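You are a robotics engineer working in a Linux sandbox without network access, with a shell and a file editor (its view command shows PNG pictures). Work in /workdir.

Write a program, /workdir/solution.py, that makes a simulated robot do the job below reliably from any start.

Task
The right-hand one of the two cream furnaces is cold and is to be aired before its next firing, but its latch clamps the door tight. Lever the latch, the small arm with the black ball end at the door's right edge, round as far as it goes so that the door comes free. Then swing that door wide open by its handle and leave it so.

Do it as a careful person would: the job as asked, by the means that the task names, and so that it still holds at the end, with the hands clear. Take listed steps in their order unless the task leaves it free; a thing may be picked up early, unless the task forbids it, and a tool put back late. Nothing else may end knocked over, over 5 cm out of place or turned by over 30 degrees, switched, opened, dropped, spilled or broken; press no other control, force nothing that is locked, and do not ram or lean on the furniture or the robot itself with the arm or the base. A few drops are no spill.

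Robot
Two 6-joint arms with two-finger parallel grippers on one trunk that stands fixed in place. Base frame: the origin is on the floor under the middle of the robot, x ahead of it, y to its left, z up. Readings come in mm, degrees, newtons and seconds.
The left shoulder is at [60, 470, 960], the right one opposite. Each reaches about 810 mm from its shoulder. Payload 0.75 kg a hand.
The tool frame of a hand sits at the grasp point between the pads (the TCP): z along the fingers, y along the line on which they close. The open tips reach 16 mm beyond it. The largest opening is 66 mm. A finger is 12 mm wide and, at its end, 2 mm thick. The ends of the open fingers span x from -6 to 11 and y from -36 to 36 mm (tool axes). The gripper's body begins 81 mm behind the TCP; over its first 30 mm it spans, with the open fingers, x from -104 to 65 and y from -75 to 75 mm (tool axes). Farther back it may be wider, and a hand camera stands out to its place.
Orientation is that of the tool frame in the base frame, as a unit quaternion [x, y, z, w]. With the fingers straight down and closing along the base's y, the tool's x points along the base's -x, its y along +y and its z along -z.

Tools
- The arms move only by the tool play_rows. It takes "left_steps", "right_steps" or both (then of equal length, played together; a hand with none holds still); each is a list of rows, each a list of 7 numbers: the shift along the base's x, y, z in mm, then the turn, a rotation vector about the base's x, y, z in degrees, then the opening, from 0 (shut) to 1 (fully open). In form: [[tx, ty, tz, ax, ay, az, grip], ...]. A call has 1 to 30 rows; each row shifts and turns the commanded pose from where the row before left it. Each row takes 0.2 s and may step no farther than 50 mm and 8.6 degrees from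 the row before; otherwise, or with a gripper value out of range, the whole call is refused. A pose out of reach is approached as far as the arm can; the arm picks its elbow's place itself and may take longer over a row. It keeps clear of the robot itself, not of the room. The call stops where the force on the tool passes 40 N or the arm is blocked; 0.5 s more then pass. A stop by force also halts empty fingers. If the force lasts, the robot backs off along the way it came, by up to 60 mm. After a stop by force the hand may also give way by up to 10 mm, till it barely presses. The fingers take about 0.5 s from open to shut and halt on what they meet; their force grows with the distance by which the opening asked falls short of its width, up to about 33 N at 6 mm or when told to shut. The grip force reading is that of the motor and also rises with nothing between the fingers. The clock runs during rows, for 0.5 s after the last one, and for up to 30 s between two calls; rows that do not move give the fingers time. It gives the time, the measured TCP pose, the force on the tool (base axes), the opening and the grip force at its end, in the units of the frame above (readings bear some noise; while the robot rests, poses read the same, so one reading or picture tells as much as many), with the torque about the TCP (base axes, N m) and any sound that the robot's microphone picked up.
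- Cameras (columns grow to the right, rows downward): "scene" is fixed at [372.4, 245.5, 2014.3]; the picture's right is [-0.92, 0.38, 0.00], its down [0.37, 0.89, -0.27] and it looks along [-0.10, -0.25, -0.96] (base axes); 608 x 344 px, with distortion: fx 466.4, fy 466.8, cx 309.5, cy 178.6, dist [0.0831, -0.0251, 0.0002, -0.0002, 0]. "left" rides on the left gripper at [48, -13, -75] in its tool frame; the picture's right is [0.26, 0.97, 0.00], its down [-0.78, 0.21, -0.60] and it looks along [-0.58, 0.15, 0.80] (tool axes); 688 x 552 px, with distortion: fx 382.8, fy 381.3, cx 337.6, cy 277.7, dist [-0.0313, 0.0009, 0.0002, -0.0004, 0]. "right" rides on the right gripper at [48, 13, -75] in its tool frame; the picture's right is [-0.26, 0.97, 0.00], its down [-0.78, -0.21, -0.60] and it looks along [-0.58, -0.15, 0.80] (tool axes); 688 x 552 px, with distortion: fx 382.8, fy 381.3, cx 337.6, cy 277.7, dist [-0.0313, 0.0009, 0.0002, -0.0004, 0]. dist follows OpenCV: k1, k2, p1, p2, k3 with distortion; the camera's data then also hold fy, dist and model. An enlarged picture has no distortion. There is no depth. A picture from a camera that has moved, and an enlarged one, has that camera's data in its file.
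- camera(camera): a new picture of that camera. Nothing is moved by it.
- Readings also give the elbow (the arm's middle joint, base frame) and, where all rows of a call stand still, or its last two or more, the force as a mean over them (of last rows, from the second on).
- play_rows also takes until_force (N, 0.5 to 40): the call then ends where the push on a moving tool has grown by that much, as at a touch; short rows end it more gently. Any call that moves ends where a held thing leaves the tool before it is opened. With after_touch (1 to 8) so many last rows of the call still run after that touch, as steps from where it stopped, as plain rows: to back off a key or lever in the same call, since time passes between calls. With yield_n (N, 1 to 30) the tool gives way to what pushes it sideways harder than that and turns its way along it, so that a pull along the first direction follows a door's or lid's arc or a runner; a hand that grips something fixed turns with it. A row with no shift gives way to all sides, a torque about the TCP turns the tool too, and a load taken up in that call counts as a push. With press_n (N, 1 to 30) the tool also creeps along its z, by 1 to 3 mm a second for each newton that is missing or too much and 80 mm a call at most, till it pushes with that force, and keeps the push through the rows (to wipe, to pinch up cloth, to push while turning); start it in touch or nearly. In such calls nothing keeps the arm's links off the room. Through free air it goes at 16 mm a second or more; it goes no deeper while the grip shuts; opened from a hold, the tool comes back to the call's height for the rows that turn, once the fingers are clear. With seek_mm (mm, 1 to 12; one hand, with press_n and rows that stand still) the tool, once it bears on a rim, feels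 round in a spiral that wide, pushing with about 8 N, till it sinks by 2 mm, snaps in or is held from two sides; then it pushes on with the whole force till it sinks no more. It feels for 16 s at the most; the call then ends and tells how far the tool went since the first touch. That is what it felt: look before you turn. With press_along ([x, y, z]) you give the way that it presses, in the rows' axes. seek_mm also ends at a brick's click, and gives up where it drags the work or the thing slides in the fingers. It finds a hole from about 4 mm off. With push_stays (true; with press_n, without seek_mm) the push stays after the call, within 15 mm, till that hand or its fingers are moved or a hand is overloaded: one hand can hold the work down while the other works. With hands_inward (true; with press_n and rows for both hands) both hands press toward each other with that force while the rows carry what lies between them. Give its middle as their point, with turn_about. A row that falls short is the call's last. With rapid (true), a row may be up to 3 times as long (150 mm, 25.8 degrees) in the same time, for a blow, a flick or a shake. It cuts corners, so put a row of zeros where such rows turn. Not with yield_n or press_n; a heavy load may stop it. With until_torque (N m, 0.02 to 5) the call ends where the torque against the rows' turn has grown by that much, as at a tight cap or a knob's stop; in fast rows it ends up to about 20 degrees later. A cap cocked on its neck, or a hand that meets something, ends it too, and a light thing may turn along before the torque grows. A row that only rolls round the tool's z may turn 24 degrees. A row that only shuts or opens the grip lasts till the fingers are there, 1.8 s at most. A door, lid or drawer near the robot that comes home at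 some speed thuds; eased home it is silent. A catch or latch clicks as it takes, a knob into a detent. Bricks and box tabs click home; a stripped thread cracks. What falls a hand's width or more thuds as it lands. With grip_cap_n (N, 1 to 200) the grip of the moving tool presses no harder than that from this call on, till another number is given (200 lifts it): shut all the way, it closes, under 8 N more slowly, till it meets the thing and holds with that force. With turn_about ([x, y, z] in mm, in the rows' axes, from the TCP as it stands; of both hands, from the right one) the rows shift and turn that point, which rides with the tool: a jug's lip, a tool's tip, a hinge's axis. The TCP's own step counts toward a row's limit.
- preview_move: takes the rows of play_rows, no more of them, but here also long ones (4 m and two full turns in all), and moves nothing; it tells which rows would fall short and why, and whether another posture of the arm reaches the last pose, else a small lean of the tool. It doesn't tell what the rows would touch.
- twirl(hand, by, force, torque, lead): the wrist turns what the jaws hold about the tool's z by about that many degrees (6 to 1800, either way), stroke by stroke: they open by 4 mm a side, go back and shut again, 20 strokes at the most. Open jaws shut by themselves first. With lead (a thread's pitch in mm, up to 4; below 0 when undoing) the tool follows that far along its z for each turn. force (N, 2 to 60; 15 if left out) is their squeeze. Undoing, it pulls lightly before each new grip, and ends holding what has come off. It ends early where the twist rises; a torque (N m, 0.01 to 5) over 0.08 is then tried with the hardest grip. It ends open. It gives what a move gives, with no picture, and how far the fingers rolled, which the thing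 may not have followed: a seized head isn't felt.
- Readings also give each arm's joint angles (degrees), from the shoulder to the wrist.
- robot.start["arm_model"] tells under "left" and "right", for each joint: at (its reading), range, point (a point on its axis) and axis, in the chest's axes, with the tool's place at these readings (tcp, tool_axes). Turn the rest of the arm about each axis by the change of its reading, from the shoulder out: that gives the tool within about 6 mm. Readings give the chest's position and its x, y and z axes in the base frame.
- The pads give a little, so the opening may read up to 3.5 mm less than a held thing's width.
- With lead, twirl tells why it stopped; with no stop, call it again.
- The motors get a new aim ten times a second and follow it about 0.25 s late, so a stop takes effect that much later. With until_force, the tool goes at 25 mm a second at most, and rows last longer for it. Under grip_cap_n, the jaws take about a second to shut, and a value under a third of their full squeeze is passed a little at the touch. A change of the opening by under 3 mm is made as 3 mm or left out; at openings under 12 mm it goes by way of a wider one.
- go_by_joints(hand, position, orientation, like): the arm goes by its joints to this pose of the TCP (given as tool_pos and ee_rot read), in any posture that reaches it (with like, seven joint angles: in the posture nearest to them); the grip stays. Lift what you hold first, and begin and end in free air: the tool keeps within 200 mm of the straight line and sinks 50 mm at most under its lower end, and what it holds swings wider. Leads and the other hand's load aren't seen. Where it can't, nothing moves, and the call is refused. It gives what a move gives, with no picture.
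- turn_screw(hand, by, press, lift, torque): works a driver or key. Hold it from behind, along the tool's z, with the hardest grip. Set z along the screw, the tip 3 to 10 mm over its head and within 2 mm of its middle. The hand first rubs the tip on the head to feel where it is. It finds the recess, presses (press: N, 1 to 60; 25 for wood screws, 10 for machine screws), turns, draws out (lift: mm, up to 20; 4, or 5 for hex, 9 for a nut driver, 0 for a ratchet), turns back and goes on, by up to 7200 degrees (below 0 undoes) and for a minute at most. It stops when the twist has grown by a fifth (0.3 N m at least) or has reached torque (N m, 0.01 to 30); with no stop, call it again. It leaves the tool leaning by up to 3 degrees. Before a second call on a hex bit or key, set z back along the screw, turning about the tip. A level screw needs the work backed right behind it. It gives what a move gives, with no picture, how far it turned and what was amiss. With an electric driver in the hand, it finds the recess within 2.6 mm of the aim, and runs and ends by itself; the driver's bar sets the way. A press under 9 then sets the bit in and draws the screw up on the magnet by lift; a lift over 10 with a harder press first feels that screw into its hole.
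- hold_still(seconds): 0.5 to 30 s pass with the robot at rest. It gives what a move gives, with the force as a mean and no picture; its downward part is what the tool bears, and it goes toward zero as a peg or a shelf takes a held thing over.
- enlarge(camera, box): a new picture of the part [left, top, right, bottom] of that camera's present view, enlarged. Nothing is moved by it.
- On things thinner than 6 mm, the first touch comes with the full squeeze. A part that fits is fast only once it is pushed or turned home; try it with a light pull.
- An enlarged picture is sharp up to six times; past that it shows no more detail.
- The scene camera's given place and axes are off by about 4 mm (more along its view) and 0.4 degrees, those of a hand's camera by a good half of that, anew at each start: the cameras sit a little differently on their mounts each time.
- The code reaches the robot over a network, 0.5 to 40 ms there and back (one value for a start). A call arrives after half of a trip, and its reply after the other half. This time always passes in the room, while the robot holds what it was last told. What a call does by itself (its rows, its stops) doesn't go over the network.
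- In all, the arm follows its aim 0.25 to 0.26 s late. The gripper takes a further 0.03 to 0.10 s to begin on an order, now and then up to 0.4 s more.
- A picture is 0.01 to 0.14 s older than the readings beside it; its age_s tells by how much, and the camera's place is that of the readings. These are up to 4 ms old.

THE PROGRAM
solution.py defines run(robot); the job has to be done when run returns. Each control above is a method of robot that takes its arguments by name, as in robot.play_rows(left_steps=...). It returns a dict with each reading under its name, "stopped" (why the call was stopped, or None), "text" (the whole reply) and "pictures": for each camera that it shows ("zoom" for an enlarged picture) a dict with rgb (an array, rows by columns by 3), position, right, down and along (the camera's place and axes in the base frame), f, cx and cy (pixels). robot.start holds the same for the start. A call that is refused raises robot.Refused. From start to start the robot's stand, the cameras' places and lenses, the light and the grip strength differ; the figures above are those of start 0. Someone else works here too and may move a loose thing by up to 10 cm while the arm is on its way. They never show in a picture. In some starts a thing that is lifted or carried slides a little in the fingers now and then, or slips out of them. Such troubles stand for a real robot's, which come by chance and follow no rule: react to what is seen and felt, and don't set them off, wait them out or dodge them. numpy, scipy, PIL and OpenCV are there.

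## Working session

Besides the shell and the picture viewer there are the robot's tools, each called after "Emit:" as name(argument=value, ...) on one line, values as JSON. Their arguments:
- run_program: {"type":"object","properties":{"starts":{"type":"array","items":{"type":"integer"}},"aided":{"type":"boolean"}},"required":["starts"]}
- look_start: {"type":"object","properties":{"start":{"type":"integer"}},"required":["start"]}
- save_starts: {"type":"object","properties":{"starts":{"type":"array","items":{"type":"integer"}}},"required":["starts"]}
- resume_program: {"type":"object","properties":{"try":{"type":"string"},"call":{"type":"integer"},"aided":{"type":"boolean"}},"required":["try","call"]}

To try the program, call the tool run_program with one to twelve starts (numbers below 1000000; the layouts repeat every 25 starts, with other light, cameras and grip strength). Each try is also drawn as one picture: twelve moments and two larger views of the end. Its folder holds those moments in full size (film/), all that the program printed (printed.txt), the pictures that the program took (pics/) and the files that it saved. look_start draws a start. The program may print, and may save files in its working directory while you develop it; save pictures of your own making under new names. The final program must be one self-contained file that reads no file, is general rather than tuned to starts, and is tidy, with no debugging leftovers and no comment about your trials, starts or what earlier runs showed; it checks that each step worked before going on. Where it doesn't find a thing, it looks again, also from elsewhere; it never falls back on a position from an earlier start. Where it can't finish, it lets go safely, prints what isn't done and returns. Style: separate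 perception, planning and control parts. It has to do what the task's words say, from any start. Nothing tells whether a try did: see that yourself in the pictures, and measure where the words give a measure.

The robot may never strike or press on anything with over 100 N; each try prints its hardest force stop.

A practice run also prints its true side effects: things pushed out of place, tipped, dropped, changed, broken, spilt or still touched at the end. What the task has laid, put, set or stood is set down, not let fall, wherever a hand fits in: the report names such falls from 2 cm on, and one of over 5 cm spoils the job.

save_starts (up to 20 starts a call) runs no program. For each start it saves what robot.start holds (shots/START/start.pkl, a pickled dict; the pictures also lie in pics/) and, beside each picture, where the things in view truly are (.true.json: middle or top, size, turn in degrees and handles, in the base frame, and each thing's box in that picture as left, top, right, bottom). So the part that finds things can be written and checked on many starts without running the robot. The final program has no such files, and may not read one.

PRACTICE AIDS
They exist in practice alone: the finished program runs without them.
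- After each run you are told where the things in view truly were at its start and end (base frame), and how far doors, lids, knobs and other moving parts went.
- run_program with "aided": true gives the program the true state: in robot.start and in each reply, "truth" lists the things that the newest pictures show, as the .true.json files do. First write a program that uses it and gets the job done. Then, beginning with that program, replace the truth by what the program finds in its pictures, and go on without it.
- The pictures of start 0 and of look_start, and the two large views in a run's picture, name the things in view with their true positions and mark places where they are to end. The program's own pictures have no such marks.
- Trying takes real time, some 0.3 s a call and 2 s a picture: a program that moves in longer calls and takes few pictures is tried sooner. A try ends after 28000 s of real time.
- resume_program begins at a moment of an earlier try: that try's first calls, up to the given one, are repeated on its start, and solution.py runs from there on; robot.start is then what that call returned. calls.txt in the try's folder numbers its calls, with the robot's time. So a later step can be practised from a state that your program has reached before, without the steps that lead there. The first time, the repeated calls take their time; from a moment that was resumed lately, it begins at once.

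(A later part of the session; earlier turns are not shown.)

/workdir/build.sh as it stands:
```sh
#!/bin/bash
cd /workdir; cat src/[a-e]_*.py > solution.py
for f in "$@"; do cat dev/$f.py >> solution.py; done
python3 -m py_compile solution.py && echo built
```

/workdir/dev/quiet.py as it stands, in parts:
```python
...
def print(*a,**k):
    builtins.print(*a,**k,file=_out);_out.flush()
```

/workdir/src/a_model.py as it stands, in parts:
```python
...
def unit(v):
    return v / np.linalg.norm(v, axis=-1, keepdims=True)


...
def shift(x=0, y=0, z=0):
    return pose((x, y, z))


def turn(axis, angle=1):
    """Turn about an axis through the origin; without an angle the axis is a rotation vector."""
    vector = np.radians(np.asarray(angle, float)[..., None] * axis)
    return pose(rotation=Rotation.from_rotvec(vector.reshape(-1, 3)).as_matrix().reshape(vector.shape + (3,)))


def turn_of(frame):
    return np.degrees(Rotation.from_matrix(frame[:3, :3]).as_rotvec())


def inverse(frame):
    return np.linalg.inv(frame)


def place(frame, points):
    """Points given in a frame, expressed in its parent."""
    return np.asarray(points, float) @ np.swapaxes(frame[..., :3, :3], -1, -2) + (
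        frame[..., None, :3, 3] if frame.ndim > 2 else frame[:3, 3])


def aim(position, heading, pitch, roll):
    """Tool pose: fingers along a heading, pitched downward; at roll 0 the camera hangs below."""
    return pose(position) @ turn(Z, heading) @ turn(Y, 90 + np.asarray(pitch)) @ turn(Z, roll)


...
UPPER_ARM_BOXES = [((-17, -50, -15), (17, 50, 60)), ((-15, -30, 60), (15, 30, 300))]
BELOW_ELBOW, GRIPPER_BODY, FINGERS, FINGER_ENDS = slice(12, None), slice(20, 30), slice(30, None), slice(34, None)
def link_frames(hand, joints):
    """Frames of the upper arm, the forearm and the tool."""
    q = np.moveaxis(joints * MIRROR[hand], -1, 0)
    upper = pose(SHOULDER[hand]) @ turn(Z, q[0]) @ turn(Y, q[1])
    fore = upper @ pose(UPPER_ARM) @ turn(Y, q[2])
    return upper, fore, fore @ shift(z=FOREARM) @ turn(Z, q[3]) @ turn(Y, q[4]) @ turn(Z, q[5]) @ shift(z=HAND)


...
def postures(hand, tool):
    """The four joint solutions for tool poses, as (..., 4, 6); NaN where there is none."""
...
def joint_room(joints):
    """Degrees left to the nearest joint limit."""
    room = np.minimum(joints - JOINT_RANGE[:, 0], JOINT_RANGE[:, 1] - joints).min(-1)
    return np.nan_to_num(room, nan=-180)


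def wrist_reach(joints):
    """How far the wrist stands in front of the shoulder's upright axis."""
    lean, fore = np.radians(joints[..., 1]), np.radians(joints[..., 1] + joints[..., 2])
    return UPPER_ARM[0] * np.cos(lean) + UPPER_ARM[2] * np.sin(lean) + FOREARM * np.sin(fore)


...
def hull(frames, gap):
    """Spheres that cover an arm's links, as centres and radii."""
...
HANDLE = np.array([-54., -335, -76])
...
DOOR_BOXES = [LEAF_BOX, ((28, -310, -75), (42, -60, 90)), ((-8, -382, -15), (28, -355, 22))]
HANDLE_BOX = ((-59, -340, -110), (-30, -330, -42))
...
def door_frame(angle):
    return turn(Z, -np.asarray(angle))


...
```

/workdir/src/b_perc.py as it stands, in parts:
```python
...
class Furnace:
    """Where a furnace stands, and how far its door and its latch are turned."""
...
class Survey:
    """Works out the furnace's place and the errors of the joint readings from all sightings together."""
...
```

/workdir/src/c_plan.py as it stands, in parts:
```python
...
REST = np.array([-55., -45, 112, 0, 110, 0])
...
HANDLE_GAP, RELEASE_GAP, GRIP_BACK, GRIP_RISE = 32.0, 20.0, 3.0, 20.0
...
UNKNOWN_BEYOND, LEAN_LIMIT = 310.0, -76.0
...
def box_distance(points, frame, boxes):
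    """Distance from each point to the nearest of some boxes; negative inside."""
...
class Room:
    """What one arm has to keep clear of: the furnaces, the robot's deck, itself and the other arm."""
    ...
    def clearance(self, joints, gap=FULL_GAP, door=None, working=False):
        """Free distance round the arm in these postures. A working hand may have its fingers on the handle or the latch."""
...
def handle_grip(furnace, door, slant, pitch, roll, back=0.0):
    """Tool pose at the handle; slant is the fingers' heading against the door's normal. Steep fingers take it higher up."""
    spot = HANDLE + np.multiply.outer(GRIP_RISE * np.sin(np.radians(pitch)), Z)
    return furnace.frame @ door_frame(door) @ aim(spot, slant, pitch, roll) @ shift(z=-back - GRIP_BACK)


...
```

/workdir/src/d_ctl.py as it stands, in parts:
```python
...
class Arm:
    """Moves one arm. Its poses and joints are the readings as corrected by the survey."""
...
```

```bash
cd /workdir && grep -n "TEXT" -B4 -A3 runs/030_start15/out.txt | cut -c1-330; for s in 15 17 27 33 42 44; do grep "<< door_is_wide_open" runs/030_start$s/out.txt | tail -1 | cut -c1-300; done; sed -n '/>> take_ball/,/>> release/p' runs/030_start44/out.txt | cut -c1-200 | head -60
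```

```text
150-  l push0.0 t 160.7 p [ 60.6 323.4 999. ] lag [1.6 1.8 2. ] F [-10.4, -1.3, -3.5] gap 7.9 q [  12.  -54.  154.   48.  100. -114.] L 120.0 D 85.4 
151-  l push0.0 t 161.8 p [ 63.1 345.3 999.4] lag [1.1 2.  1.5] F [-8.0, -3.8, -2.2] gap 7.9 q [   2.  -52.  153.   43.  108. -126.] L 120.0 D 89.1 
152-  l push0.0 t 162.8 p [ 66.5 365.6 999.7] lag [1.6 3.4 1.1] F [-6.4, -5.9, -0.3] gap 7.9 q [  -6.  -48.  152.   36.  113. -138.] L 120.0 D 92.6 
153-  l push1.0 t 163.9 p [ 70.3 381.6 999.6] lag [2.6 7.8 1.1] F [-8.5, -3.8, 1.4] gap 7.9 q [  -8.  -44.  151.   31.  115. -145.] L 120.0 D 95.4 
154:     TEXT STOP ["left hand out of reach, approached as far as the arm can: row 3 (row 3: the arm would meet the robot's body; short by 3.0 mm and 1.0 degrees)"]
155->> release 20.0 45.0
156-HELD 10
157-  l push0.0 t 164.8 p [ 70.7 382.5 999.8] lag [-0.4 -1.2  0.9] F [-7.5, -6.8, -3.2] gap 7.9 q [  -8.  -44.  150.   31.  115. -146.] L 120.0 D 95.6 
<< door_is_wide_open [ 403.6  291.8 1064.7] [ 0.   0.  -0.6] 93.84580888307245 119.369396230537 {'left': array([ 1.4,  0.5,  0.2, -2.3, -1.9,  1.3]), 'right': array([-0.6,  0.3, -0. ,  0.7,  1.4,  0.8])}
<< door_is_wide_open [ 399.   290.7 1062.4] [ 0.   0.  -0.6] 96.00066658273722 119.83053303144993 {'left': array([-1.4, -0.4,  0.4,  7. , -1.3,  1.8]), 'right': array([-0.1, -0.3,  1.2,  0.4,  1.9, -1.4])}
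<< door_is_wide_open [ 393.9  293.8 1065.3] [ 0.   0.  -0.4] 97.02614708697395 120.6760085379992 {'left': array([ 0.8, -0.2, -0.1, -0.5,  0.7,  4.6]), 'right': array([-1. , -0.3,  0. ,  3.4,  1.5,  4.4])}
<< door_is_wide_open [ 394.7  305.2 1066.4] [0.  0.  1.1] 95.03780060627386 120.91101645302973 {'left': array([-0.2,  0.1,  0.2, -2.1,  1.1, -0.3]), 'right': array([ 0.2, -0. ,  0.3,  1.6, -3.3,  3. ])}
<< door_is_wide_open [ 397.5  288.  1060.9] [ 0.   0.  -0.5] 96.38221127858864 120.14910995725509 {'left': array([-1.1, -0.5,  0.6,  6.7, -1.4,  2.4]), 'right': array([-0.3, -0.4,  0.9,  0.3,  1.9, -2. ])}
<< door_is_wide_open [ 387.8  292.3 1064.9] [ 0.   0.  -0.1] 95.42284368380098 119.33625281200585 {'left': array([ 0.9,  0.1,  0.1, -1.3,  1.1, -0.7]), 'right': array([-0. , -0. , -0.1,  0.6,  1.3, -1.6])}
>> take_ball
  r  t 46.5 p [  64.3 -139.4  981.8] lag [-0.7  5.6  4.5] F [0.9, -13.8, -3.8] gap 65.9 q [103. -15. 126. -27.  53. -25.] L -0.0 D 0.0 
  r  t 48.1 p [ -12.9    5.3 1033.6] lag [0.6 5.2 8.8] F [1.3, -14.7, -0.9] gap 65.9 q [ 99.  -4. 120.  12.   4. -70.] L -0.0 D 0.0 
  r  t 49.8 p [ 120.    59.4 1102.3] lag [2.8 1.5 8.7] F [0.4, -15.5, 0.2] gap 65.9 q [  96.    6.  113.   52.  -44. -115.] L -0.0 D 0.0 
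  r  t 51.5 p [ 246.9  -74.8 1060.3] lag [1.2 0.3 5.1] F [1.5, -15.2, 0.5] gap 65.9 q [  93.   17.  107.   91.  -91. -160.] L -0.0 D 0.0 
FIT 4 match 0.93 door -0.0 latch -0.0 guess 0.0 0.0 dhandle [  7.4 -11.6   1. ] drot [-0.4 -0.9 -1.9] at [ 405.7  281.  1065.9]
BALL [13.5 -4.4 76. ] moved [-0.1  1.7  0.5]
  r  t 53.9 p [ 280.7  -76.9 1064.5] lag [2.7 2.8 4. ] F [-2.6, -15.5, 1.3] gap 65.9 q [  87.   17.  106.   88.  -90. -161.] L -0.0 D 0.0 
BALL [ 0.5 -0.3 35.4] moved [-0.5 -0.1  0.2]
  r  t 55.3 p [ 314.5  -75.6 1061.8] lag [0.8 3.  6.3] F [-3.5, -15.6, 1.7] gap 65.9 q [  82.   18.  106.   86.  -85. -160.] L -0.0 D 0.0 
BALL [ 3.2 -1.9  0.8] moved [-0.7 -0.5 -0.3]
  r  t 56.9 p [ 314.9  -74.3 1065.4] lag [0.4 1.7 2.8] F [-3.6, -14.3, 2.3] gap 33.5 q [  82.   18.  105.   85.  -86. -160.] L -0.0 D 0.0 
  r push14.0 t 57.9 p [ 315.   -75.4 1066.1] lag [ 0.5 -3.5 31.6] F [-1.9, -11.6, -16.1] gap 33.7 q [  82.   18.  105.   85.  -86. -156.] L 0.1 D 0.0 
  r push17.8 t 58.6 p [ 314.7  -75.8 1066.5] lag [ 1.2 -5.1 38.3] F [-3.1, -5.6, -19.8] gap 33.6 q [  82.   18.  105.   85.  -86. -152.] L 1.0 D 0.0 
  r push21.8 t 59.4 p [ 314.8  -76.3 1067.6] lag [ 1.5 -6.7 44.3] F [-5.3, -4.2, -23.5] gap 33.5 q [  82.   18.  105.   85.  -86. -148.] L 3.8 D 0.0 
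  r push24.9 t 60.1 p [ 314.7  -76.9 1069.9] lag [ 2.6 -9.1 48. ] F [-4.2, -6.0, -26.7] gap 33.5 q [  82.   18.  104.   85.  -87. -143.] L 9.5 D 0.0 
  r push26.0 t 61.0 p [ 314.4  -77.8 1072.8] lag [  4.6 -12.1  48.4] F [-4.5, 3.0, -24.8] gap 33.5 q [  82.   18.  104.   85.  -87. -135.] L 16.8 D 0.0 
  r push25.9 t 62.1 p [ 314.8  -79.3 1076.2] lag [  6.3 -15.   46.1] F [-5.8, 7.8, -23.4] gap 33.5 q [  82.   17.  104.   85.  -88. -126.] L 25.9 D 0.0 
  r push24.7 t 63.0 p [ 314.8  -81.1 1079.4] lag [  8.2 -17.8  41.7] F [-6.0, 16.5, -19.8] gap 33.5 q [  82.   17.  104.   85.  -88. -116.] L 35.1 D 0.0 
  r push23.7 t 64.0 p [ 315.1  -83.5 1082.6] lag [  9.6 -19.7  36.8] F [-4.8, 25.4, -16.2] gap 33.5 q [  82.   16.  104.   86.  -88. -107.] L 44.2 D 0.0 
  r push22.0 t 64.9 p [ 314.9  -85.9 1083.6] lag [ 10.8 -21.3  32.3] F [-2.5, 34.4, -14.3] gap 33.6 q [ 82.  16. 105.  86. -88. -98.] L 49.7 D 0.0 
  r push21.4 t 65.9 p [ 315.3  -87.1 1081.6] lag [ 10.8 -22.8  32.3] F [-3.7, 34.5, -15.5] gap 33.2 q [ 82.  16. 106.  86. -87. -89.] L 50.4 D 0.0 
  r push20.3 t 66.6 p [ 315.2  -87.5 1080.8] lag [ 10.3 -20.6  32.4] F [-2.3, 29.1, -16.0] gap 32.9 q [ 82.  15. 106.  86. -87. -86.] L 50.7 D 0.0 
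  r push21.7 t 67.3 p [ 315.4  -87.7 1080.1] lag [ 10.7 -21.5  34.6] F [-2.7, 24.7, -16.2] gap 32.5 q [ 82.  15. 106.  86. -87. -82.] L 51.2 D 0.0 
  r push24.9 t 68.1 p [ 315.4  -88.  1080. ] lag [ 12.  -24.1  38.2] F [-4.5, 22.5, -19.1] gap 32.3 q [ 82.  15. 106.  86. -87. -79.] L 53.1 D 0.0 
  r push27.9 t 68.8 p [ 315.2  -88.7 1080.5] lag [ 13.6 -27.1  40.6] F [-5.1, 24.8, -20.3] gap 32.2 q [ 82.  15. 106.  86. -87. -75.] L 55.8 D 0.0 
  r push29.7 t 69.6 p [ 315.4  -89.4 1080.6] lag [ 14.6 -29.9  41.2] F [-7.4, 33.6, -19.0] gap 32.1 q [ 82.  15. 106.  86. -87. -71.] L 59.2 D 0.0 
  r push28.1 t 70.7 p [ 315.2  -89.5 1080.8] lag [ 14.4 -29.   38.7] F [0.4, -1.0, -0.8] gap 31.8 q [ 82.  15. 106.  86. -88. -67.] L 62.0 D 0.0 STOP stopped in row 1 (right hand): the force on the to
  r push26.6 t 72.3 p [ 315.3  -89.7 1080.7] lag [ 13.7 -27.5  37.2] F [0.5, -0.2, -0.7] gap 31.6 q [ 82.  15. 106.  86. -87. -64.] L 63.3 D 0.0 STOP stopped in row 3 (right hand): the force on the to
  r push25.1 t 73.9 p [ 315.3  -89.9 1080.6] lag [ 13.  -25.8  35.9] F [0.2, -0.2, 0.4] gap 31.4 q [ 82.  15. 106.  86. -87. -62.] L 64.7 D 0.0 STOP stopped in row 3 (right hand): the force on the too
>> release 66.0 70.0
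>> take_ball
  r  t 83.4 p [ 244.9  -90.6 1073. ] lag [ 1.5 -2.  18.6] F [-1.8, 0.0, -9.6] gap 65.9 q [ 92.  14. 109.  91. -94. -99.] L 64.7 D 0.0 
FIT 7 match 0.88 door 0.0 latch 64.8 guess -0.0 64.8 dhandle [ 0.5  3.8 -2.6] drot [0.4 0.1 0.7] at [ 384.5  295.9 1065. ]
BALL [-9.6 -9.4 70.7] moved [-2.   0.1 -1.1]
  r  t 85.4 p [ 283.1  -89.4 1086.5] lag [ 0.5 -3.1 19.6] F [-1.6, 0.0, -8.9] gap 65.9 q [ 87.  12. 108.  88. -88. -98.] L 64.7 D 0.0 
BALL [ 1.1 -2.4 33.2] moved [0.2 0.1 0.2]
  r  t 86.8 p [ 313.4  -91.2 1089.3] lag [ 0.2 -2.  19.1] F [-2.4, -4.1, -6.3] gap 65.9 q [ 82.  12. 108.  86. -84. -98.] L 64.7 D 0.0 
BALL [1.8 0.9 2.4] moved [-0.7  0.1  0.3]
  r  t 88.4 p [ 313.7  -91.2 1090.1] lag [-0.2 -2.  18.3] F [-3.2, 3.1, -0.4] gap 33.5 q [ 82.  12. 108.  86. -84. -98.] L 64.6 D 0.0 
  r push14.0 t 89.2 p [ 313.4  -92.8 1089.5] lag [  9.1 -17.9  15.2] F [-1.3, 23.3, -0.2] gap 33.7 q [ 82.  12. 108.  86. -84. -93.] L 64.8 D 0.0 
  r push17.0 t 90.3 p [ 313.6  -94.1 1088.7] lag [ 10.8 -21.4  16.9] F [-1.8, 20.4, -0.1] gap 33.5 q [ 82.  12. 108.  85. -85. -86.] L 67.2 D 0.0 
  r push20.4 t 91.0 p [ 313.6  -95.5 1088.4] lag [ 12.9 -25.1  17.9] F [-2.5, 28.4, -0.1] gap 33.5 q [ 82.  12. 108.  85. -85. -81.] L 70.6 D 0.0 
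  r push23.2 t 92.4 p [ 313.3  -96.  1087.7] lag [ 14.9 -29.5  18.3] F [2.7, 0.4, 0.9] gap 33.2 q [ 82.  12. 109.  85. -85. -74.] L 73.1 D 0.0 STOP stopped in row 2 (right hand): the force on the tool
  r push21.7 t 93.3 p [ 313.2  -97.1 1086.9] lag [ 14.2 -26.8  18.2] F [-0.8, 37.8, -9.6] gap 33.0 q [ 82.  12. 109.  85. -85. -71.] L 74.4 D 0.0 
  r push20.2 t 94.0 p [ 313.3  -96.7 1086.9] lag [ 13.3 -26.5  16.6] F [2.1, 0.8, 0.7] gap 33.0 q [ 82.  12. 109.  85. -85. -70.] L 74.6 D 0.0 STOP stopped in row 1 (right hand): the force on the tool
  r push18.7 t 94.9 p [ 313.2  -97.1 1086.3] lag [ 12.5 -23.8  17.2] F [0.7, 33.2, -10.9] gap 32.8 q [ 82.  12. 109.  85. -85. -67.] L 75.1 D 0.0 
  r push19.3 t 95.7 p [ 313.2  -97.4 1085.9] lag [ 12.8 -24.4  17.5] F [-0.8, 35.5, -10.6] gap 32.5 q [ 82.  12. 109.  85. -85. -64.] L 76.3 D 0.0 
  r push18.7 t 96.4 p [ 313.4  -97.8 1085.4] lag [ 12.3 -23.6  17.6] F [-2.2, 30.8, -12.3] gap 32.2 q [ 82.  12. 109.  86. -85. -60.] L 77.7 D 0.0 
  r push20.1 t 97.5 p [ 313.4  -97.4 1085. ] lag [ 13.2 -26.   18.1] F [1.2, 1.5, -0.7] gap 31.8 q [ 82.  12. 109.  86. -85. -57.] L 79.2 D 0.0 STOP stopped in row 1 (right hand): the force on the too
>> release 66.0 70.0
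>> take_ball
  r  t 107.2 p [ 245.6  -94.9 1079.2] lag [ 1.5 -4.4 14.9] F [-2.4, 17.0, -3.3] gap 65.8 q [ 92.  12. 110.  91. -93. -84.] L 79.2 D 0.0 
FIT 10 match 0.83 door -0.0 latch 79.3 guess 0.0 79.3 dhandle [-0.6  3.5 -2.1] drot [0.6 0.1 0.2] at [ 386.2  295.3 1066.6]
BALL [-7.8 -7.  70.4] moved [-0.9  0.4 -0.5]
  r  t 109.2 p [ 284.3  -97.7 1087.4] lag [-0.5 -3.3 18.2] F [-1.1, 3.3, -9.0] gap 65.8 q [ 86.  11. 110.  88. -88. -83.] L 79.2 D 0.0 
BALL [-2.1 -0.9 32.2] moved [0.1 0.1 0.1]
  r  t 110.4 p [ 313.1  -98.7 1093.4] lag [-0.3 -1.4 16.3] F [-1.9, -6.1, -5.4] gap 65.8 q [ 82.  11. 109.  86. -85. -83.] L 79.2 D 0.0 
BALL [2.7 2.8 3.4] moved [0.  0.5 0.2]
  r  t 111.2 p [ 316.1  -96.8 1094.5] lag [-0.3 -0.9 14.1] F [-3.0, -7.3, -5.6] gap 65.8 q [ 82.  11. 108.  86. -84. -83.] L 79.2 D 0.0 
```

```bash
cd /workdir && cat dev/lib.py dev/fits.py; cat dev/scan.py; python3 dev/fits.py runs/030_start17 11 12 13 14
```

```text
import pickle,time,glob,sys,os
for f in sorted(glob.glob('/workdir/src/[a-e]_*.py')): exec(open(f).read())
from PIL import Image
np.set_printoptions(precision=1,suppress=True,linewidth=220)
def overlay(P,F,gain=1.3,col=(255,0,0),img=None,mask=True):
    o=np.clip(P.rgb*gain,0,255).astype(np.uint8) if img is None else img
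    if img is None and mask: o[~P.free]=o[~P.free]//2+np.array([0,0,60],np.uint8)
    pts,al,w,parts=F.outline(P.camera[:3,3]);c=place(inverse(P.camera)@F.frame,pts)
    for p in P.project(c[c[:,2]>5]):
        if np.abs(p).max()<2000: cv2.circle(o,(int(round(p[0]*4)),int(round(p[1]*4))),5,col,-1,cv2.LINE_AA,2)
    return o
def mont(ims,n,f='/tmp/m.png',s=1):
    ims=list(ims)+[np.zeros_like(ims[0])]*(-len(ims)%n)
    m=np.vstack([np.hstack(ims[i:i+n]) for i in range(0,len(ims),n)])
    if s!=1: m=cv2.resize(m,None,fx=s,fy=s,interpolation=cv2.INTER_AREA)
    Image.fromarray(m).save(f)
import sys,glob,cv2,numpy as np
d=sys.argv[1];ns=sys.argv[2:]
fs=[f'{d}/fit{int(n):02d}.jpg' for n in ns] if ns else sorted(glob.glob(d+'/fit*.jpg'))
ims=[cv2.imread(f) for f in fs];n=3 if len(ims)<=6 else 4
ims+=[np.zeros_like(ims[0])]*(-len(ims)%n)
m=np.vstack([np.hstack(ims[i:i+n]) for i in range(0,len(ims),n)])
s=min(1,1800/m.shape[1]);cv2.imwrite('/tmp/m.png',cv2.resize(m,None,fx=s,fy=s,interpolation=cv2.INTER_AREA))


def run(robot):
    import re, pickle
    arm=Arm(robot,'left',Survey());F=Furnace(shift(396,295,1066));res=[]
    for pitch in (45,50,55,60):
      for up in (-10,0,10,20,30):
        line=[]
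        for slant in (-24,-30,-36,-42,-48):
            doors=np.linspace(88,102,29)
            tools=[arm.read_tool]+[shift(z=up)@handle_grip(F,d,slant,pitch,180) for d in doors]
            rows=[[*(b[:3,3]-a[:3,3]).tolist(),*turn_of(b@inverse(a)).tolist(),0] for a,b in zip(tools,tools[1:])]
            t=robot.preview_move(left_steps=rows)['text']
            m=re.search(r'\(row (\d+): ([^;]*);',t)
            d=doors[int(m.group(1))-1] if m else 103
            res.append((pitch,up,slant,d,m.group(2) if m else ''))
            line.append('%5.1f%s'%(d,' ' if not m or 'body' in m.group(2) else '!'))
        print(pitch,'%3d'%up,*line)
    pickle.dump(res,open('scan.pkl','wb'))
```

View /tmp/m.png

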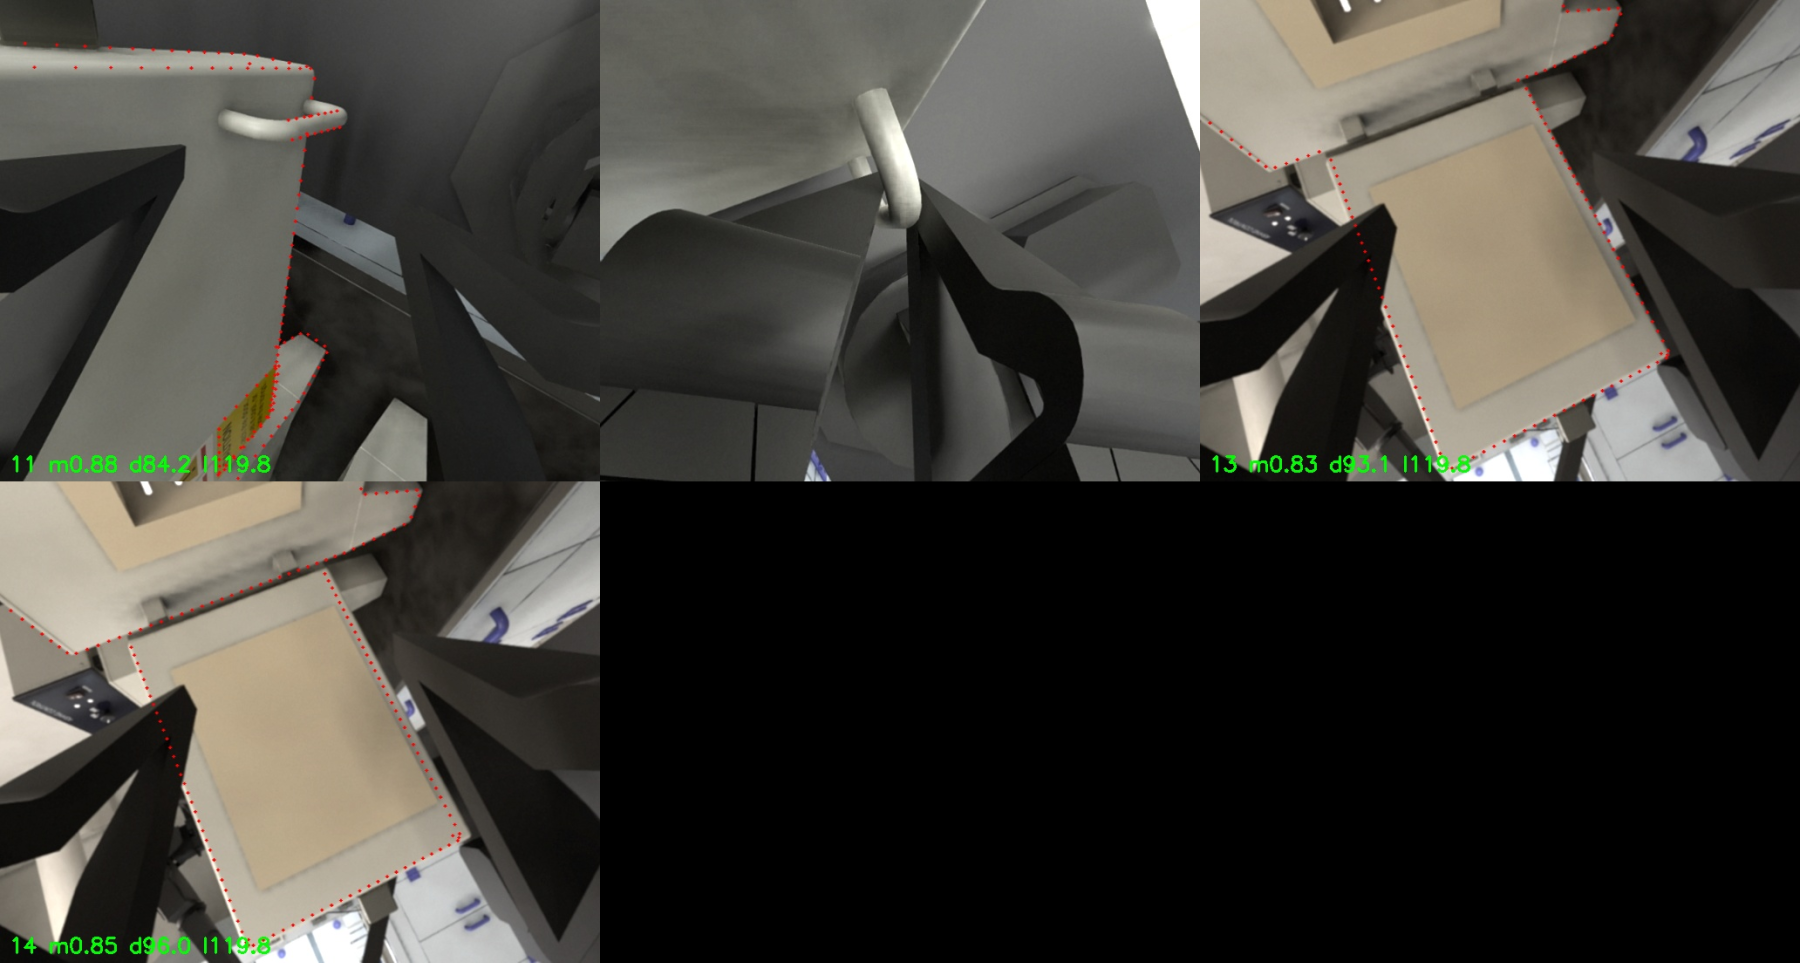

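```bash
cd /workdir && cat > dev/explore8.py <<'E'
exec(open('/workdir/dev/lib.py').read())
F=Furnace(shift(399,290.7,1062.4)@turn(Z,-0.6),84,120);off=np.array([-1.4,-0.4,0.4,7,-1.3,1.8])
if len(sys.argv)>1: F=Furnace(shift(396,295,1065),84,120);off=np.zeros(6)
room=Room('left',F,REST,off,[])
def parts(q,door):
    c,r=hull(link_frames('left',q),6);leaf=F.frame@door_frame(door)
    dd=box_distance(c,leaf,DOOR_BOXES)-r; dd[:,FINGER_ENDS]+=8
    h=box_distance(c,leaf,[HANDLE_BOX])-r;h[:,FINGERS]=np.inf
    rq=q-off;fr=link_frames('left',rq);c,r=hull(fr,6)
    b=box_distance(c,fr[0],UPPER_ARM_BOXES)-r
    return dict(doorU=dd[0,:12].min(),doorH=dd[0,12:].min(),handle=h.min(),body=b[0,GRIPPER_BODY].min()-30,fing=b[0,FINGERS].min()-12,lim=4*joint_room(rq)[0]-6,lean=4*(rq[0,1]-LEAN_LIMIT),reach=wrist_reach(rq)[0]+60)
for roll in (180,0):
 for pitch in (40,48,55,62,70):
  for up in (0,10):
    line=[]
    for slant in (-24,-33,-42,-51,-60):
        best=(0,'')
        for br in range(4):
            last=None
            for d in np.arange(88,106,.5):
                q=postures('left',shift(z=up)@handle_grip(F,d,slant,pitch,roll))[br:br+1]
                if not np.isfinite(q).all(): break
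                if room.clearance(q,6,d,True)[0]<=10:
                    if joint_room(q)[0]>-5:
                        p=parts(q,d);k=min(p,key=p.get)
                        if last and last>best[0]: best=(last,k+str(br))
                    if last: break
                else: last=d
        line.append('%5.1f %-8s'%best)
    print(roll,pitch,'%2d'%up,*line)
E
python3 dev/explore8.py; python3 dev/explore8.py nominal
```

```text
180 40  0   0.0            0.0           91.0 fing0      0.0            0.0         
180 40 10  89.5 fing0     91.0 fing0     92.5 fing0      0.0            0.0         
180 48  0  91.0 fing0     92.0 fing0     93.0 fing0      0.0            0.0         
180 48 10  92.5 fing0     93.5 fing0     94.5 fing0      0.0            0.0         
180 55  0  93.5 fing0     94.0 fing0      0.0            0.0            0.0         
180 55 10  94.5 fing0     95.0 fing0      0.0            0.0            0.0         
180 62  0   0.0            0.0            0.0            0.0            0.0         
180 62 10   0.0            0.0            0.0            0.0            0.0         
180 70  0   0.0            0.0            0.0            0.0            0.0         
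180 70 10   0.0            0.0            0.0            0.0            0.0         
0 40  0   0.0            0.0           91.0 fing0      0.0            0.0         
0 40 10   0.0           91.0 fing0     92.5 fing0      0.0            0.0         
0 48  0   0.0            0.0            0.0            0.0            0.0         
0 48 10   0.0            0.0            0.0            0.0            0.0         
0 55  0   0.0            0.0            0.0            0.0            0.0         
0 55 10   0.0            0.0            0.0            0.0            0.0         
0 62  0   0.0            0.0            0.0            0.0            0.0         
0 62 10   0.0            0.0            0.0            0.0            0.0         
0 70  0   0.0            0.0            0.0            0.0            0.0         
0 70 10   0.0            0.0            0.0            0.0            0.0         
180 40  0   0.0           93.0 fing0     94.5 fing0      0.0            0.0         
180 40 10  92.5 fing0     94.5 fing0     96.5 fing0      0.0            0.0         
180 48  0  94.0 fing0     96.0 fing0     97.0 fing0      0.0            0.0         
180 48 10  95.5 fing0     97.0 fing0     98.5 handle0    0.0            0.0         
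180 55  0  96.5 fing0     97.5 fing0      0.0            0.0            0.0         
180 55 10  98.0 fing0     98.5 handle0    0.0            0.0            0.0         
180 62  0   0.0            0.0            0.0            0.0            0.0         
180 62 10   0.0            0.0            0.0            0.0            0.0         
180 70  0   0.0            0.0            0.0            0.0            0.0         
180 70 10   0.0            0.0            0.0            0.0            0.0         
0 40  0   0.0           93.0 fing0     94.5 fing0      0.0            0.0         
0 40 10  92.5 fing0     94.5 fing0     96.5 fing0      0.0            0.0         
0 48  0   0.0            0.0            0.0            0.0            0.0         
0 48 10   0.0            0.0            0.0            0.0            0.0         
0 55  0   0.0            0.0            0.0            0.0            0.0         
0 55 10   0.0            0.0            0.0            0.0            0.0         
0 62  0   0.0            0.0            0.0            0.0            0.0         
0 62 10   0.0            0.0            0.0            0.0            0.0         
0 70  0   0.0            0.0            0.0            0.0            0.0         
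0 70 10   0.0            0.0            0.0            0.0            0.0         
```

```bash
cd /workdir && ls runs/*/scan.pkl; cat dev/explore6.py dev/explore7.py; grep -h "TEXT" -B1 runs/02[7-9]*/out.txt runs/030*/out.txt | cut -c1-260
```

```text
runs/026_start2/scan.pkl
exec(open('/workdir/dev/lib.py').read())
def detail(room,q,gap):
    frames=link_frames(room.hand,q);c,r=hull(frames,gap);F=room.furnace;leaf=F.frame@door_frame(F.door)
    d=box_distance(c,leaf,DOOR_BOXES)-r;h=box_distance(c,leaf,[HANDLE_BOX])-r
    return 'door %.0f@%d handle %.0f@%d'%(d.min(),d.argmin(),h.min(),h.argmin()),'clr %.0f'%room.clearance(q[None],gap)[0]
for door in (90,94,97,99,101):
    F=Furnace(shift(396,295,1066),door,120);room=Room('left',F,REST)
    print(door,'REST',detail(room,REST,20))
    for q in ([-30,-45,112,0,110,0],[0,-45,112,0,110,0],[-90,-45,112,0,110,0],[-120,-45,112,0,110,0]):
        print('    ',q,detail(room,np.array(q,float),20))
exec(open('/workdir/dev/lib.py').read())
exec(open('/tmp/vp.py').read())
def loadP(f):
    d,g,pv,db,F=pickle.load(open(f,'rb'));P=Picture.__new__(Picture);P.__dict__=d;P.grey=P.rgb.mean(2);return P,Furnace(**F)
import glob
for f in ['025_start2/fit10','025_start2/fit12','025_start2/fit14','025_start2/fit16','025_start2/fit02','025_start2/fit04','025_start2/fit09']:
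    P,F=loadP('runs/'+f+'.pkl');pts,_,w,part=F.outline(P.camera[:3,3]);seen=place(inverse(P.camera)@F.frame,pts)
    v=w*P.shows(seen);print(f,'match %.2f'%F.match,[int(v[part==i].sum()) for i in range(4)],int((v*np.minimum(1,320/np.linalg.norm(seen,axis=1)))[(part==1)|(part==2)].sum()))
P,_=loadP('runs/025_start2/fit14.pkl')
F=Furnace(shift(396,295,1066),84,120);room=Room('left',F,REST);S=plan_swing(room,110);print(S.standoff)
grid=list(itertools.product(range(-45,46,15),(10,25,40,55),(0,-45,45,-90,90,180),(70,110,160)))
tools=np.array([handle_grip(F,84,*g) for g in grid])
r=viewpoints(room,P,tools,(1,2),S.standoff,15)
for w,e,q in sorted(r,key=lambda x:-(x[0]-x[1]))[:25]:
    T=tool_pose('left',q);i=np.abs(tools-T).sum((1,2)).argmin();print('%.0f %.0f'%(w,e),q,grid[i],room.clearance(q[None]))
  l push0.0 t 201.8 p [  67.1  388.4 1001.8] lag [1.8 4.7 3. ] F [-3.2, -10.4, -11.6] gap 7.2 q [-12. -60. 149.  27. 113.  50.] L 120.0 D 97.1 
     TEXT STOP ["left hand out of reach, approached as far as the arm can: row 3 (row 3: the arm would meet the robot's body; short by 4.0 mm and 1.0 degrees)"]
--
  l push0.0 t 196.9 p [  68.4  371.5 1003.9] lag [1.  9.4 2.5] F [-7.0, -4.7, -3.3] gap 7.9 q [  2. -61. 149.  24. 109.  67.] L 120.0 D 94.1 
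     TEXT STOP ["left hand out of reach, approached as far as the arm can: row 3 (row 3: the arm would meet the robot's body; short by 7.0 mm and 2.0 degrees)"]
--
  l  t 209.8 p [  79.6  387.5 1037.5] lag [ -7.8 -10.1 -13.1] F [4.2, 3.9, 5.9] gap 31.7 q [ -7. -55. 141.  21. 118.  54.] L 120.0 D 94.2 
     TEXT STOP ["left hand out of reach, approached as far as the arm can: row 5 (row 5: the arm would meet the robot's body; short by 9.0 mm and 0.0 degrees)"]
--
  l push0.0 t 191.4 p [  67.   394.8 1005.1] lag [2.  6.2 2.3] F [-3.3, -7.3, 0.1] gap 8.5 q [-10. -58. 148.  24. 113.  50.] L 120.0 D 97.9 
     TEXT STOP ["left hand out of reach, approached as far as the arm can: row 3 (row 3: the arm would meet the robot's body; short by 5.0 mm and 3.0 degrees)"]
--
  l push0.0 t 195.0 p [  62.9  387.2 1005.1] lag [ 3.2 10.3  1.2] F [-3.4, -5.5, 0.6] gap 7.8 q [ -5. -58. 148.  25. 112.  53.] L 120.0 D 97.0 
     TEXT STOP ["left hand out of reach, approached as far as the arm can: row 2 (row 2: the arm would meet the robot's body; short by 6.0 mm and 4.0 degrees)"]
--
  l push1.0 t 163.9 p [ 70.3 381.6 999.6] lag [2.6 7.8 1.1] F [-8.5, -3.8, 1.4] gap 7.9 q [  -8.  -44.  151.   31.  115. -145.] L 120.0 D 95.4 
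     TEXT STOP ["left hand out of reach, approached as far as the arm can: row 3 (row 3: the arm would meet the robot's body; short by 3.0 mm and 1.0 degrees)"]
```

```bash
cd /workdir && cat > dev/explore9.py <<'E'
exec(open('/workdir/dev/lib.py').read())
def dist(q,gap):
    fr=link_frames('left',q[None]);c,r=hull(fr,gap);b=(box_distance(c,fr[0],UPPER_ARM_BOXES)-r)[0]
    i=b[GRIPPER_BODY].argmin()+20;j=b[FINGERS].argmin()+30
    loc=place(inverse(fr[0][0]),c[0])
    return 'body %.0f@%d %s fing %.0f@%d %s'%(b[i],i,loc[i].round(),b[j],j,loc[j].round()),b[30:].round()
stops=[([-12,-60,149,27,113,50],[1.8,4.7,3],7.2),([2,-61,149,24,109,67],[1,9.4,2.5],7.9),([-7,-55,141,21,118,54],[0,0,0],31.7),([-10,-58,148,24,113,50],[2,6.2,2.3],8.5),([-5,-58,148,25,112,53],[3.2,10.3,1.2],7.8),([-8,-44,151,31,115,-145],[2.6,7.8,1.1],7.9)]
for q,lag,g in stops:
    q=np.array(q,float);print(q,*dist(q,6))
F=Furnace(shift(396,295,1066))
for pitch,up,slant,d,why in pickle.load(open('runs/026_start2/scan.pkl','rb')):
    if 'body' in why and up in(-10,10,30) and slant in(-24,-36,-48):
        # scan was made without the rise
        T=F.frame@door_frame(d-.25)@aim(HANDLE+up*Z,slant,pitch,180)@shift(z=-GRIP_BACK)
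        q=postures('left',T)[0];print(pitch,up,slant,d,q.round(),*dist(q,6))
E
python3 dev/explore9.py; git log 2>/dev/null | head -3; grep -n "def handle_grip" -A4 runs/026_start2/*.py 2>/dev/null; ls runs/026_start2 runs/030_start15
```

```text
[-12. -60. 149.  27. 113.  50.] body 59@28 [94. -1. 70.] fing 23@37 [ 35. -76.  30.] [53. 41. 61. 45. 40. 24. 34. 23. 37. 31.]
[  2. -61. 149.  24. 109.  67.] body 62@28 [ 95. -11.  75.] fing 19@37 [ 35. -72.  16.] [50. 40. 59. 46. 35. 23. 27. 19. 29. 24.]
[ -7. -55. 141.  21. 118.  54.] body 95@28 [128.   9.  90.] fing 31@39 [ 50. -64.  37.] [81. 72. 85. 74. 60. 51. 45. 38. 35. 31.]
[-10. -58. 148.  24. 113.  50.] body 64@28 [98.  4. 71.] fing 18@37 [ 37. -68.  28.] [54. 44. 60. 47. 38. 24. 28. 18. 28. 22.]
[ -5. -58. 148.  25. 112.  53.] body 64@28 [98. -0. 71.] fing 21@37 [ 38. -72.  25.] [56. 44. 62. 49. 40. 26. 32. 21. 32. 26.]
[  -8.  -44.  151.   31.  115. -145.] body 48@25 [83.  1. 59.] fing 22@34 [ 46. -71.  41.] [39. 58. 34. 51. 22. 43. 28. 41. 40. 47.]
45 -10 -24 89.5 [ -6. -63. 158.  40. 107.  65.] body 22@23 [ 62.  13. -41.] fing 20@31 [ 46. -75.  25.] [38. 20. 56. 39. 53. 39. 64. 57. 77. 73.]
45 -10 -36 88.5 [  9. -56. 156.  40.  99.  64.] body 33@28 [ 68. -42.  56.] fing 33@31 [ 59. -79.   6.] [52. 33. 69. 51. 63. 48. 71. 64. 82. 78.]
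45 -10 -48 97.5 [ -1. -42. 151.  24. 108.  33.] body 47@28 [82. 10. 45.] fing 12@35 [ 41. -58.  17.] [45. 32. 48. 32. 30. 12. 26. 13. 31. 24.]
45 10 -24 92.5 [-17. -60. 153.  35. 116.  54.] body 47@28 [ 80. -12.  78.] fing 25@35 [ 41. -81.  51.] [42. 26. 56. 38. 43. 25. 47. 37. 56. 50.]
45 10 -36 96.0 [-11. -49. 150.  28. 115.  41.] body 52@28 [87.  3. 64.] fing 19@35 [ 47. -66.  39.] [49. 35. 56. 39. 38. 19. 35. 22. 39. 33.]
45 10 -48 99.0 [ -3. -42. 147.  23. 114.  32.] body 65@28 [100.  16.  56.] fing 16@37 [ 38. -62.  27.] [58. 47. 60. 47. 38. 25. 27. 16. 24. 17.]
45 30 -24 97.5 [-27. -53. 148.  26. 123.  38.] body 68@28 [101.  13.  78.] fing 17@37 [ 37. -66.  60.] [53. 44. 60. 50. 38. 24. 28. 17. 28. 21.]
45 30 -36 99.5 [-16. -46. 145.  23. 120.  33.] body 75@28 [109.  18.  71.] fing 18@39 [ 31. -68.  46.] [63. 54. 66. 56. 44. 32. 31. 21. 25. 18.]
45 30 -48 101.0 [ -6. -41. 143.  20. 119.  28.] body 84@28 [119.  24.  66.] fing 19@39 [ 39. -60.  38.] [72. 63. 72. 63. 49. 40. 34. 27. 25. 19.]
50 -10 -24 92.0 [ -6. -63. 156.  35. 108.  63.] body 36@28 [ 70. -25.  69.] fing 20@31 [ 52. -64.  23.] [36. 20. 53. 35. 43. 28. 51. 43. 62. 58.]
50 -10 -36 95.5 [ -5. -52. 153.  28. 108.  46.] body 40@28 [75. -3. 56.] fing 13@35 [ 37. -69.  22.] [39. 24. 48. 30. 33. 13. 34. 23. 42. 37.]
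50 -10 -48 98.5 [  1. -45. 150.  22. 108.  35.] body 51@28 [86. 13. 46.] fing 9@37 [ 28. -65.   9.] [48. 36. 50. 36. 30. 14. 22.  9. 25. 18.]
50 10 -24 95.0 [-17. -59. 151.  30. 116.  51.] body 54@28 [87. -4. 75.] fing 21@35 [ 46. -70.  45.] [45. 32. 56. 40. 38. 21. 37. 26. 43. 37.]
50 10 -36 98.0 [-10. -51. 148.  25. 114.  40.] body 60@28 [95.  9. 63.] fing 16@37 [ 34. -68.  31.] [53. 42. 58. 44. 37. 21. 28. 16. 29. 22.]
50 10 -48 100.5 [ -3. -44. 146.  20. 113.  31.] body 71@28 [106.  21.  56.] fing 11@39 [ 28. -62.  20.] [62. 52. 62. 51. 39. 29. 25. 17. 19. 11.]
50 30 -24 99.0 [-25. -54. 146.  24. 121.  39.] body 75@28 [109.  16.  78.] fing 18@39 [ 29. -69.  51.] [60. 51. 65. 55. 42. 30. 29. 19. 25. 18.]
50 30 -36 100.5 [-14. -48. 144.  21. 119.  34.] body 81@28 [115.  20.  71.] fing 18@39 [ 36. -63.  40.] [69. 60. 71. 61. 47. 38. 33. 25. 25. 18.]
50 30 -48 102.0 [ -5. -44. 142.  18. 118.  28.] body 89@28 [124.  27.  66.] fing 21@39 [ 43. -54.  33.] [77. 68. 76. 67. 53. 45. 37. 31. 26. 21.]
55 -10 -24 94.0 [ -4. -63. 154.  31. 107.  63.] body 42@28 [ 76. -20.  67.] fing 22@35 [ 38. -79.  22.] [38. 24. 52. 36. 37. 22. 41. 33. 50. 46.]
55 -10 -36 97.5 [ -4. -54. 151.  24. 108.  46.] body 47@28 [82.  3. 56.] fing 12@35 [ 41. -60.  18.] [42. 30. 49. 33. 29. 12. 25. 13. 31. 25.]
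55 -10 -48 99.5 [  3. -48. 149.  20. 107.  36.] body 56@28 [91. 15. 47.] fing 7@37 [ 31. -59.   5.] [51. 40. 51. 39. 30. 17. 19.  7. 18. 12.]
55 10 -24 98.5 [-18. -58. 149.  24. 116.  45.] body 61@28 [96.  9. 70.] fing 13@37 [ 33. -65.  36.] [50. 40. 56. 43. 33. 20. 24. 13. 25. 18.]
55 10 -36 100.0 [ -9. -52. 147.  21. 113.  38.] body 67@28 [102.  16.  62.] fing 13@39 [ 25. -66.  22.] [58. 48. 60. 49. 37. 26. 24. 15. 20. 13.]
55 10 -48 101.0 [ -0. -47. 145.  19. 112.  33.] body 74@28 [109.  22.  57.] fing 12@39 [ 32. -59.  15.] [65. 56. 65. 54. 42. 33. 27. 20. 18. 12.]
55 30 -24 100.5 [-23. -55. 144.  21. 120.  39.] body 82@28 [115.  18.  77.] fing 17@39 [ 35. -63.  43.] [67. 59. 70. 60. 46. 37. 31. 24. 23. 17.]
55 30 -36 102.0 [-13. -50. 142.  18. 118.  34.] body 87@28 [122.  24.  70.] fing 20@39 [ 41. -56.  34.] [75. 66. 75. 66. 51. 43. 35. 30. 25. 20.]
60 -10 -24 98.5 [-10. -61. 151.  23. 109.  51.] body 48@28 [83.  3. 63.] fing 8@37 [ 22. -67.  16.] [39. 28. 45. 32. 24.  9. 19.  8. 25. 20.]
60 -10 -36 99.5 [ -2. -55. 150.  21. 107.  45.] body 53@28 [88. 10. 55.] fing 6@37 [ 28. -61.   7.] [46. 35. 49. 37. 27. 14. 17.  6. 19. 13.]
60 -10 -48 101.0 [  4. -50. 148.  17. 107.  36.] body 60@28 [95. 20. 47.] fing 3@39 [ 20. -57.  -3.] [53. 43. 52. 42. 30. 20. 16.  8. 10.  3.]
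60 10 -24 101.0 [-18. -58. 147.  20. 114.  42.] body 68@28 [103.  17.  67.] fing 8@39 [ 24. -61.  24.] [56. 47. 59. 49. 35. 25. 21. 12. 15.  8.]
60 10 -36 101.5 [ -7. -54. 146.  18. 112.  39.] body 72@28 [107.  20.  62.] fing 10@39 [ 30. -58.  16.] [63. 53. 63. 53. 40. 31. 25. 18. 16. 10.]
60 10 -48 102.0 [  2. -50. 144.  16. 111.  34.] body 78@28 [113.  25.  57.] fing 13@39 [ 35. -52.  10.] [69. 60. 67. 57. 44. 36. 28. 23. 18. 13.]
60 30 -24 101.5 [-19. -57. 143.  19. 118.  41.] body 87@28 [120.  19.  77.] fing 20@39 [ 41. -59.  35.] [73. 64. 75. 65. 51. 42. 35. 29. 25. 20.]
630:def handle_grip(furnace, door, slant, pitch, roll, back=0.0):
631-    """Tool pose at the handle; slant is the fingers' heading against the door's normal."""
632-    return furnace.frame @ door_frame(door) @ aim(HANDLE, slant, pitch, roll) @ shift(z=-back - GRIP_BACK)
633-
634-
runs/026_start2:
calls.txt
film
film.png
printed.txt
scan.pkl
solution.py

runs/030_start15:
calls.txt
film
film.png
fit01.jpg
fit01.pkl
fit02.jpg
fit02.pkl
fit03.jpg
fit03.pkl
fit04.jpg
fit04.pkl
fit05.jpg
fit06.jpg
fit06.pkl
fit07.jpg
fit07.pkl
fit08.jpg
fit09.jpg
fit09.pkl
fit10.jpg
fit11.jpg
fit11.pkl
out.txt
pics
printed.txt
solution.py
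```

```bash
cd /workdir && cat > dev/explore10.py <<'E'
exec(open('/workdir/dev/lib.py').read())
F=Furnace(shift(396,295,1066));Q=[];tag=[]
for pitch,up,slant,d,why in pickle.load(open('runs/026_start2/scan.pkl','rb')):
    if 'body' in why and d>88.6:
        T=F.frame@door_frame(d-.25)@aim(HANDLE+up*Z,slant,pitch,180)@shift(z=-GRIP_BACK)
        Q.append(postures('left',T)[0]);tag.append((pitch,up,slant,d))
Q=np.array(Q);up,fo,to=link_frames('left',Q);rel=inverse(up)@to
print(len(Q))
for z in (16,0,-10,-20,-30,-40,-50,-60,-80):
    p=place(rel,[[0,0,z]])[:,0]
    def res(v): return np.linalg.norm(p-v[:3],axis=1)-v[3]
    r=least_squares(res,[0,0,0,80],loss='soft_l1');print(z,r.x,'med',np.median(np.abs(r.fun)).round(2),'90%',np.percentile(np.abs(r.fun),90).round(2))
def seg(v):
    s=np.linspace(0,1,25)[:,None]
    A=place(rel,np.array([0,0,v[0]])*(1-s)+np.array([0,0,-150])*s)
    c=v[1:4];d=unit(np.array([v[4],v[5],1.]));t=np.clip((A-c)@d,0,300)
    return np.linalg.norm(A-c-t[...,None]*d,axis=-1).min(1)-v[6]
for k in range(6):
    r=least_squares(seg,np.array([0,0,0,0,0,0,80.])+np.random.default_rng(k).normal(size=7)*(15,15,15,15,.1,.1,5),loss='soft_l1');print(r.x.round(2),np.median(np.abs(r.fun)).round(2),np.percentile(np.abs(r.fun),90).round(2))
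E
python3 dev/explore10.py; cat dev/prevfit3.py | head -40
```

```text
90
16 [-530458.6  309055.5  195909.2  644470.5] med 1.72 90% 5.37
0 [-749714.1  483592.8  299707.   941203.6] med 1.58 90% 5.11
-10 [-273414.   187928.   114994.8  351197.5] med 1.5 90% 4.96
-20 [-420671.1  308235.   186232.9  553832.4] med 1.42 90% 4.8
-30 [-248980.5  194512.   116151.2  336698.1] med 1.33 90% 4.62
-40 [-374622.   312194.6  184234.7  521371.7] med 1.26 90% 4.43
-50 [-711214.   632569.3  369014.  1020931.7] med 1.19 90% 4.2
-60 [-214595.7  203892.5  117646.6  318615.8] med 1.11 90% 4.0
-80 [-192272.8  209200.7  117946.7  307729. ] med 0.94 90% 3.51
[-199.7   59.5  510.   300.    -0.8   -0.7  591.7] 0.0 0.0
[  5.   11.5   9.8 -20.8   1.7   0.4  64.6] 0.53 1.59
[-199.7  -12.6 1958.8  -88.     1.7    0.  1958.8] 0.0 0.0
[-199.7   59.5  510.   300.    -4.3   -1.5  591.7] 0.0 0.0
[-199.7   59.5  510.   300.    -0.8   -0.7  591.7] 0.0 0.0
[-199.7   59.5  510.   300.    -1.8   -0.9  591.7] 0.0 0.0
exec(open('/workdir/dev/lib.py').read())
import re
F=Furnace(shift(396,295,1066));D=[]
for roll,s,p,q0,t in pickle.load(open('runs/020_start3/res.pkl','rb')):
    m=re.search(r'\(row (\d+): ([^;]*);',t)
    if not m or 'body' not in m.group(2) or int(m.group(1))<4: continue
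    D.append((roll,s,p,0,q0,80+int(m.group(1))-2-0.5))
D+=[r[:5]+(r[5]-.25,) for r in pickle.load(open('runs/022_start3/res.pkl','rb'))]
out=[]
for roll,s,p,up,q0,door in D:
    q=postures('left',shift(z=up)@handle_grip(F,door,s,p,roll));q=q[np.abs(q-q0).sum(1).argmin()] if s>0 else q[0]
    fr=link_frames('left',q);c,r=hull(fr,5);d=box_distance(c,fr[0],UPPER_ARM_BOXES)-r
    out.append((d[GRIPPER_BODY].min(),d[30:34].min(),d[34:36].min(),d[36:].min()))
out=np.array(out)
for (roll,s,p,up,q0,door),o in list(zip(D,out))[-32:]: print(s,p,up,door,o.round(),end='\n' if p==65 else ' | ')
print(np.sort(out,0)[[0,3,8,20,40]])
```

```bash
cd /workdir && cat > dev/scan2.py <<'E'


def run(robot):
    import re, pickle
    arm=Arm(robot,'left',Survey());res=[];rng=np.random.default_rng(1)
    for k in range(260):
        F=Furnace(shift(*(np.array([396,295,1066])+rng.normal(size=3)*(18,15,14))))
        pitch,slant,roll=rng.uniform(30,62),rng.uniform(-48,-12),rng.choice([0,180]);gap=rng.choice([8,8,20,32]);back=0 if gap==8 else rng.uniform(0,45)
        doors=np.linspace(84,112,29)
        tools=[arm.read_tool]+[handle_grip(F,d,slant,pitch,roll,back) for d in doors]
        rows=[[*(b[:3,3]-a[:3,3]).tolist(),*turn_of(b@inverse(a)).tolist(),float(gap/66)] for a,b in zip(tools,tools[1:])]
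        try: t=robot.preview_move(left_steps=rows)['text']
        except robot.Refused as e: continue
        res.append((tools[1:],gap,roll,pitch,slant,t))
    pickle.dump(res,open('scan.pkl','wb'));print(res[0][-1][:600])
E
./build.sh scan2
```

```text
built
```

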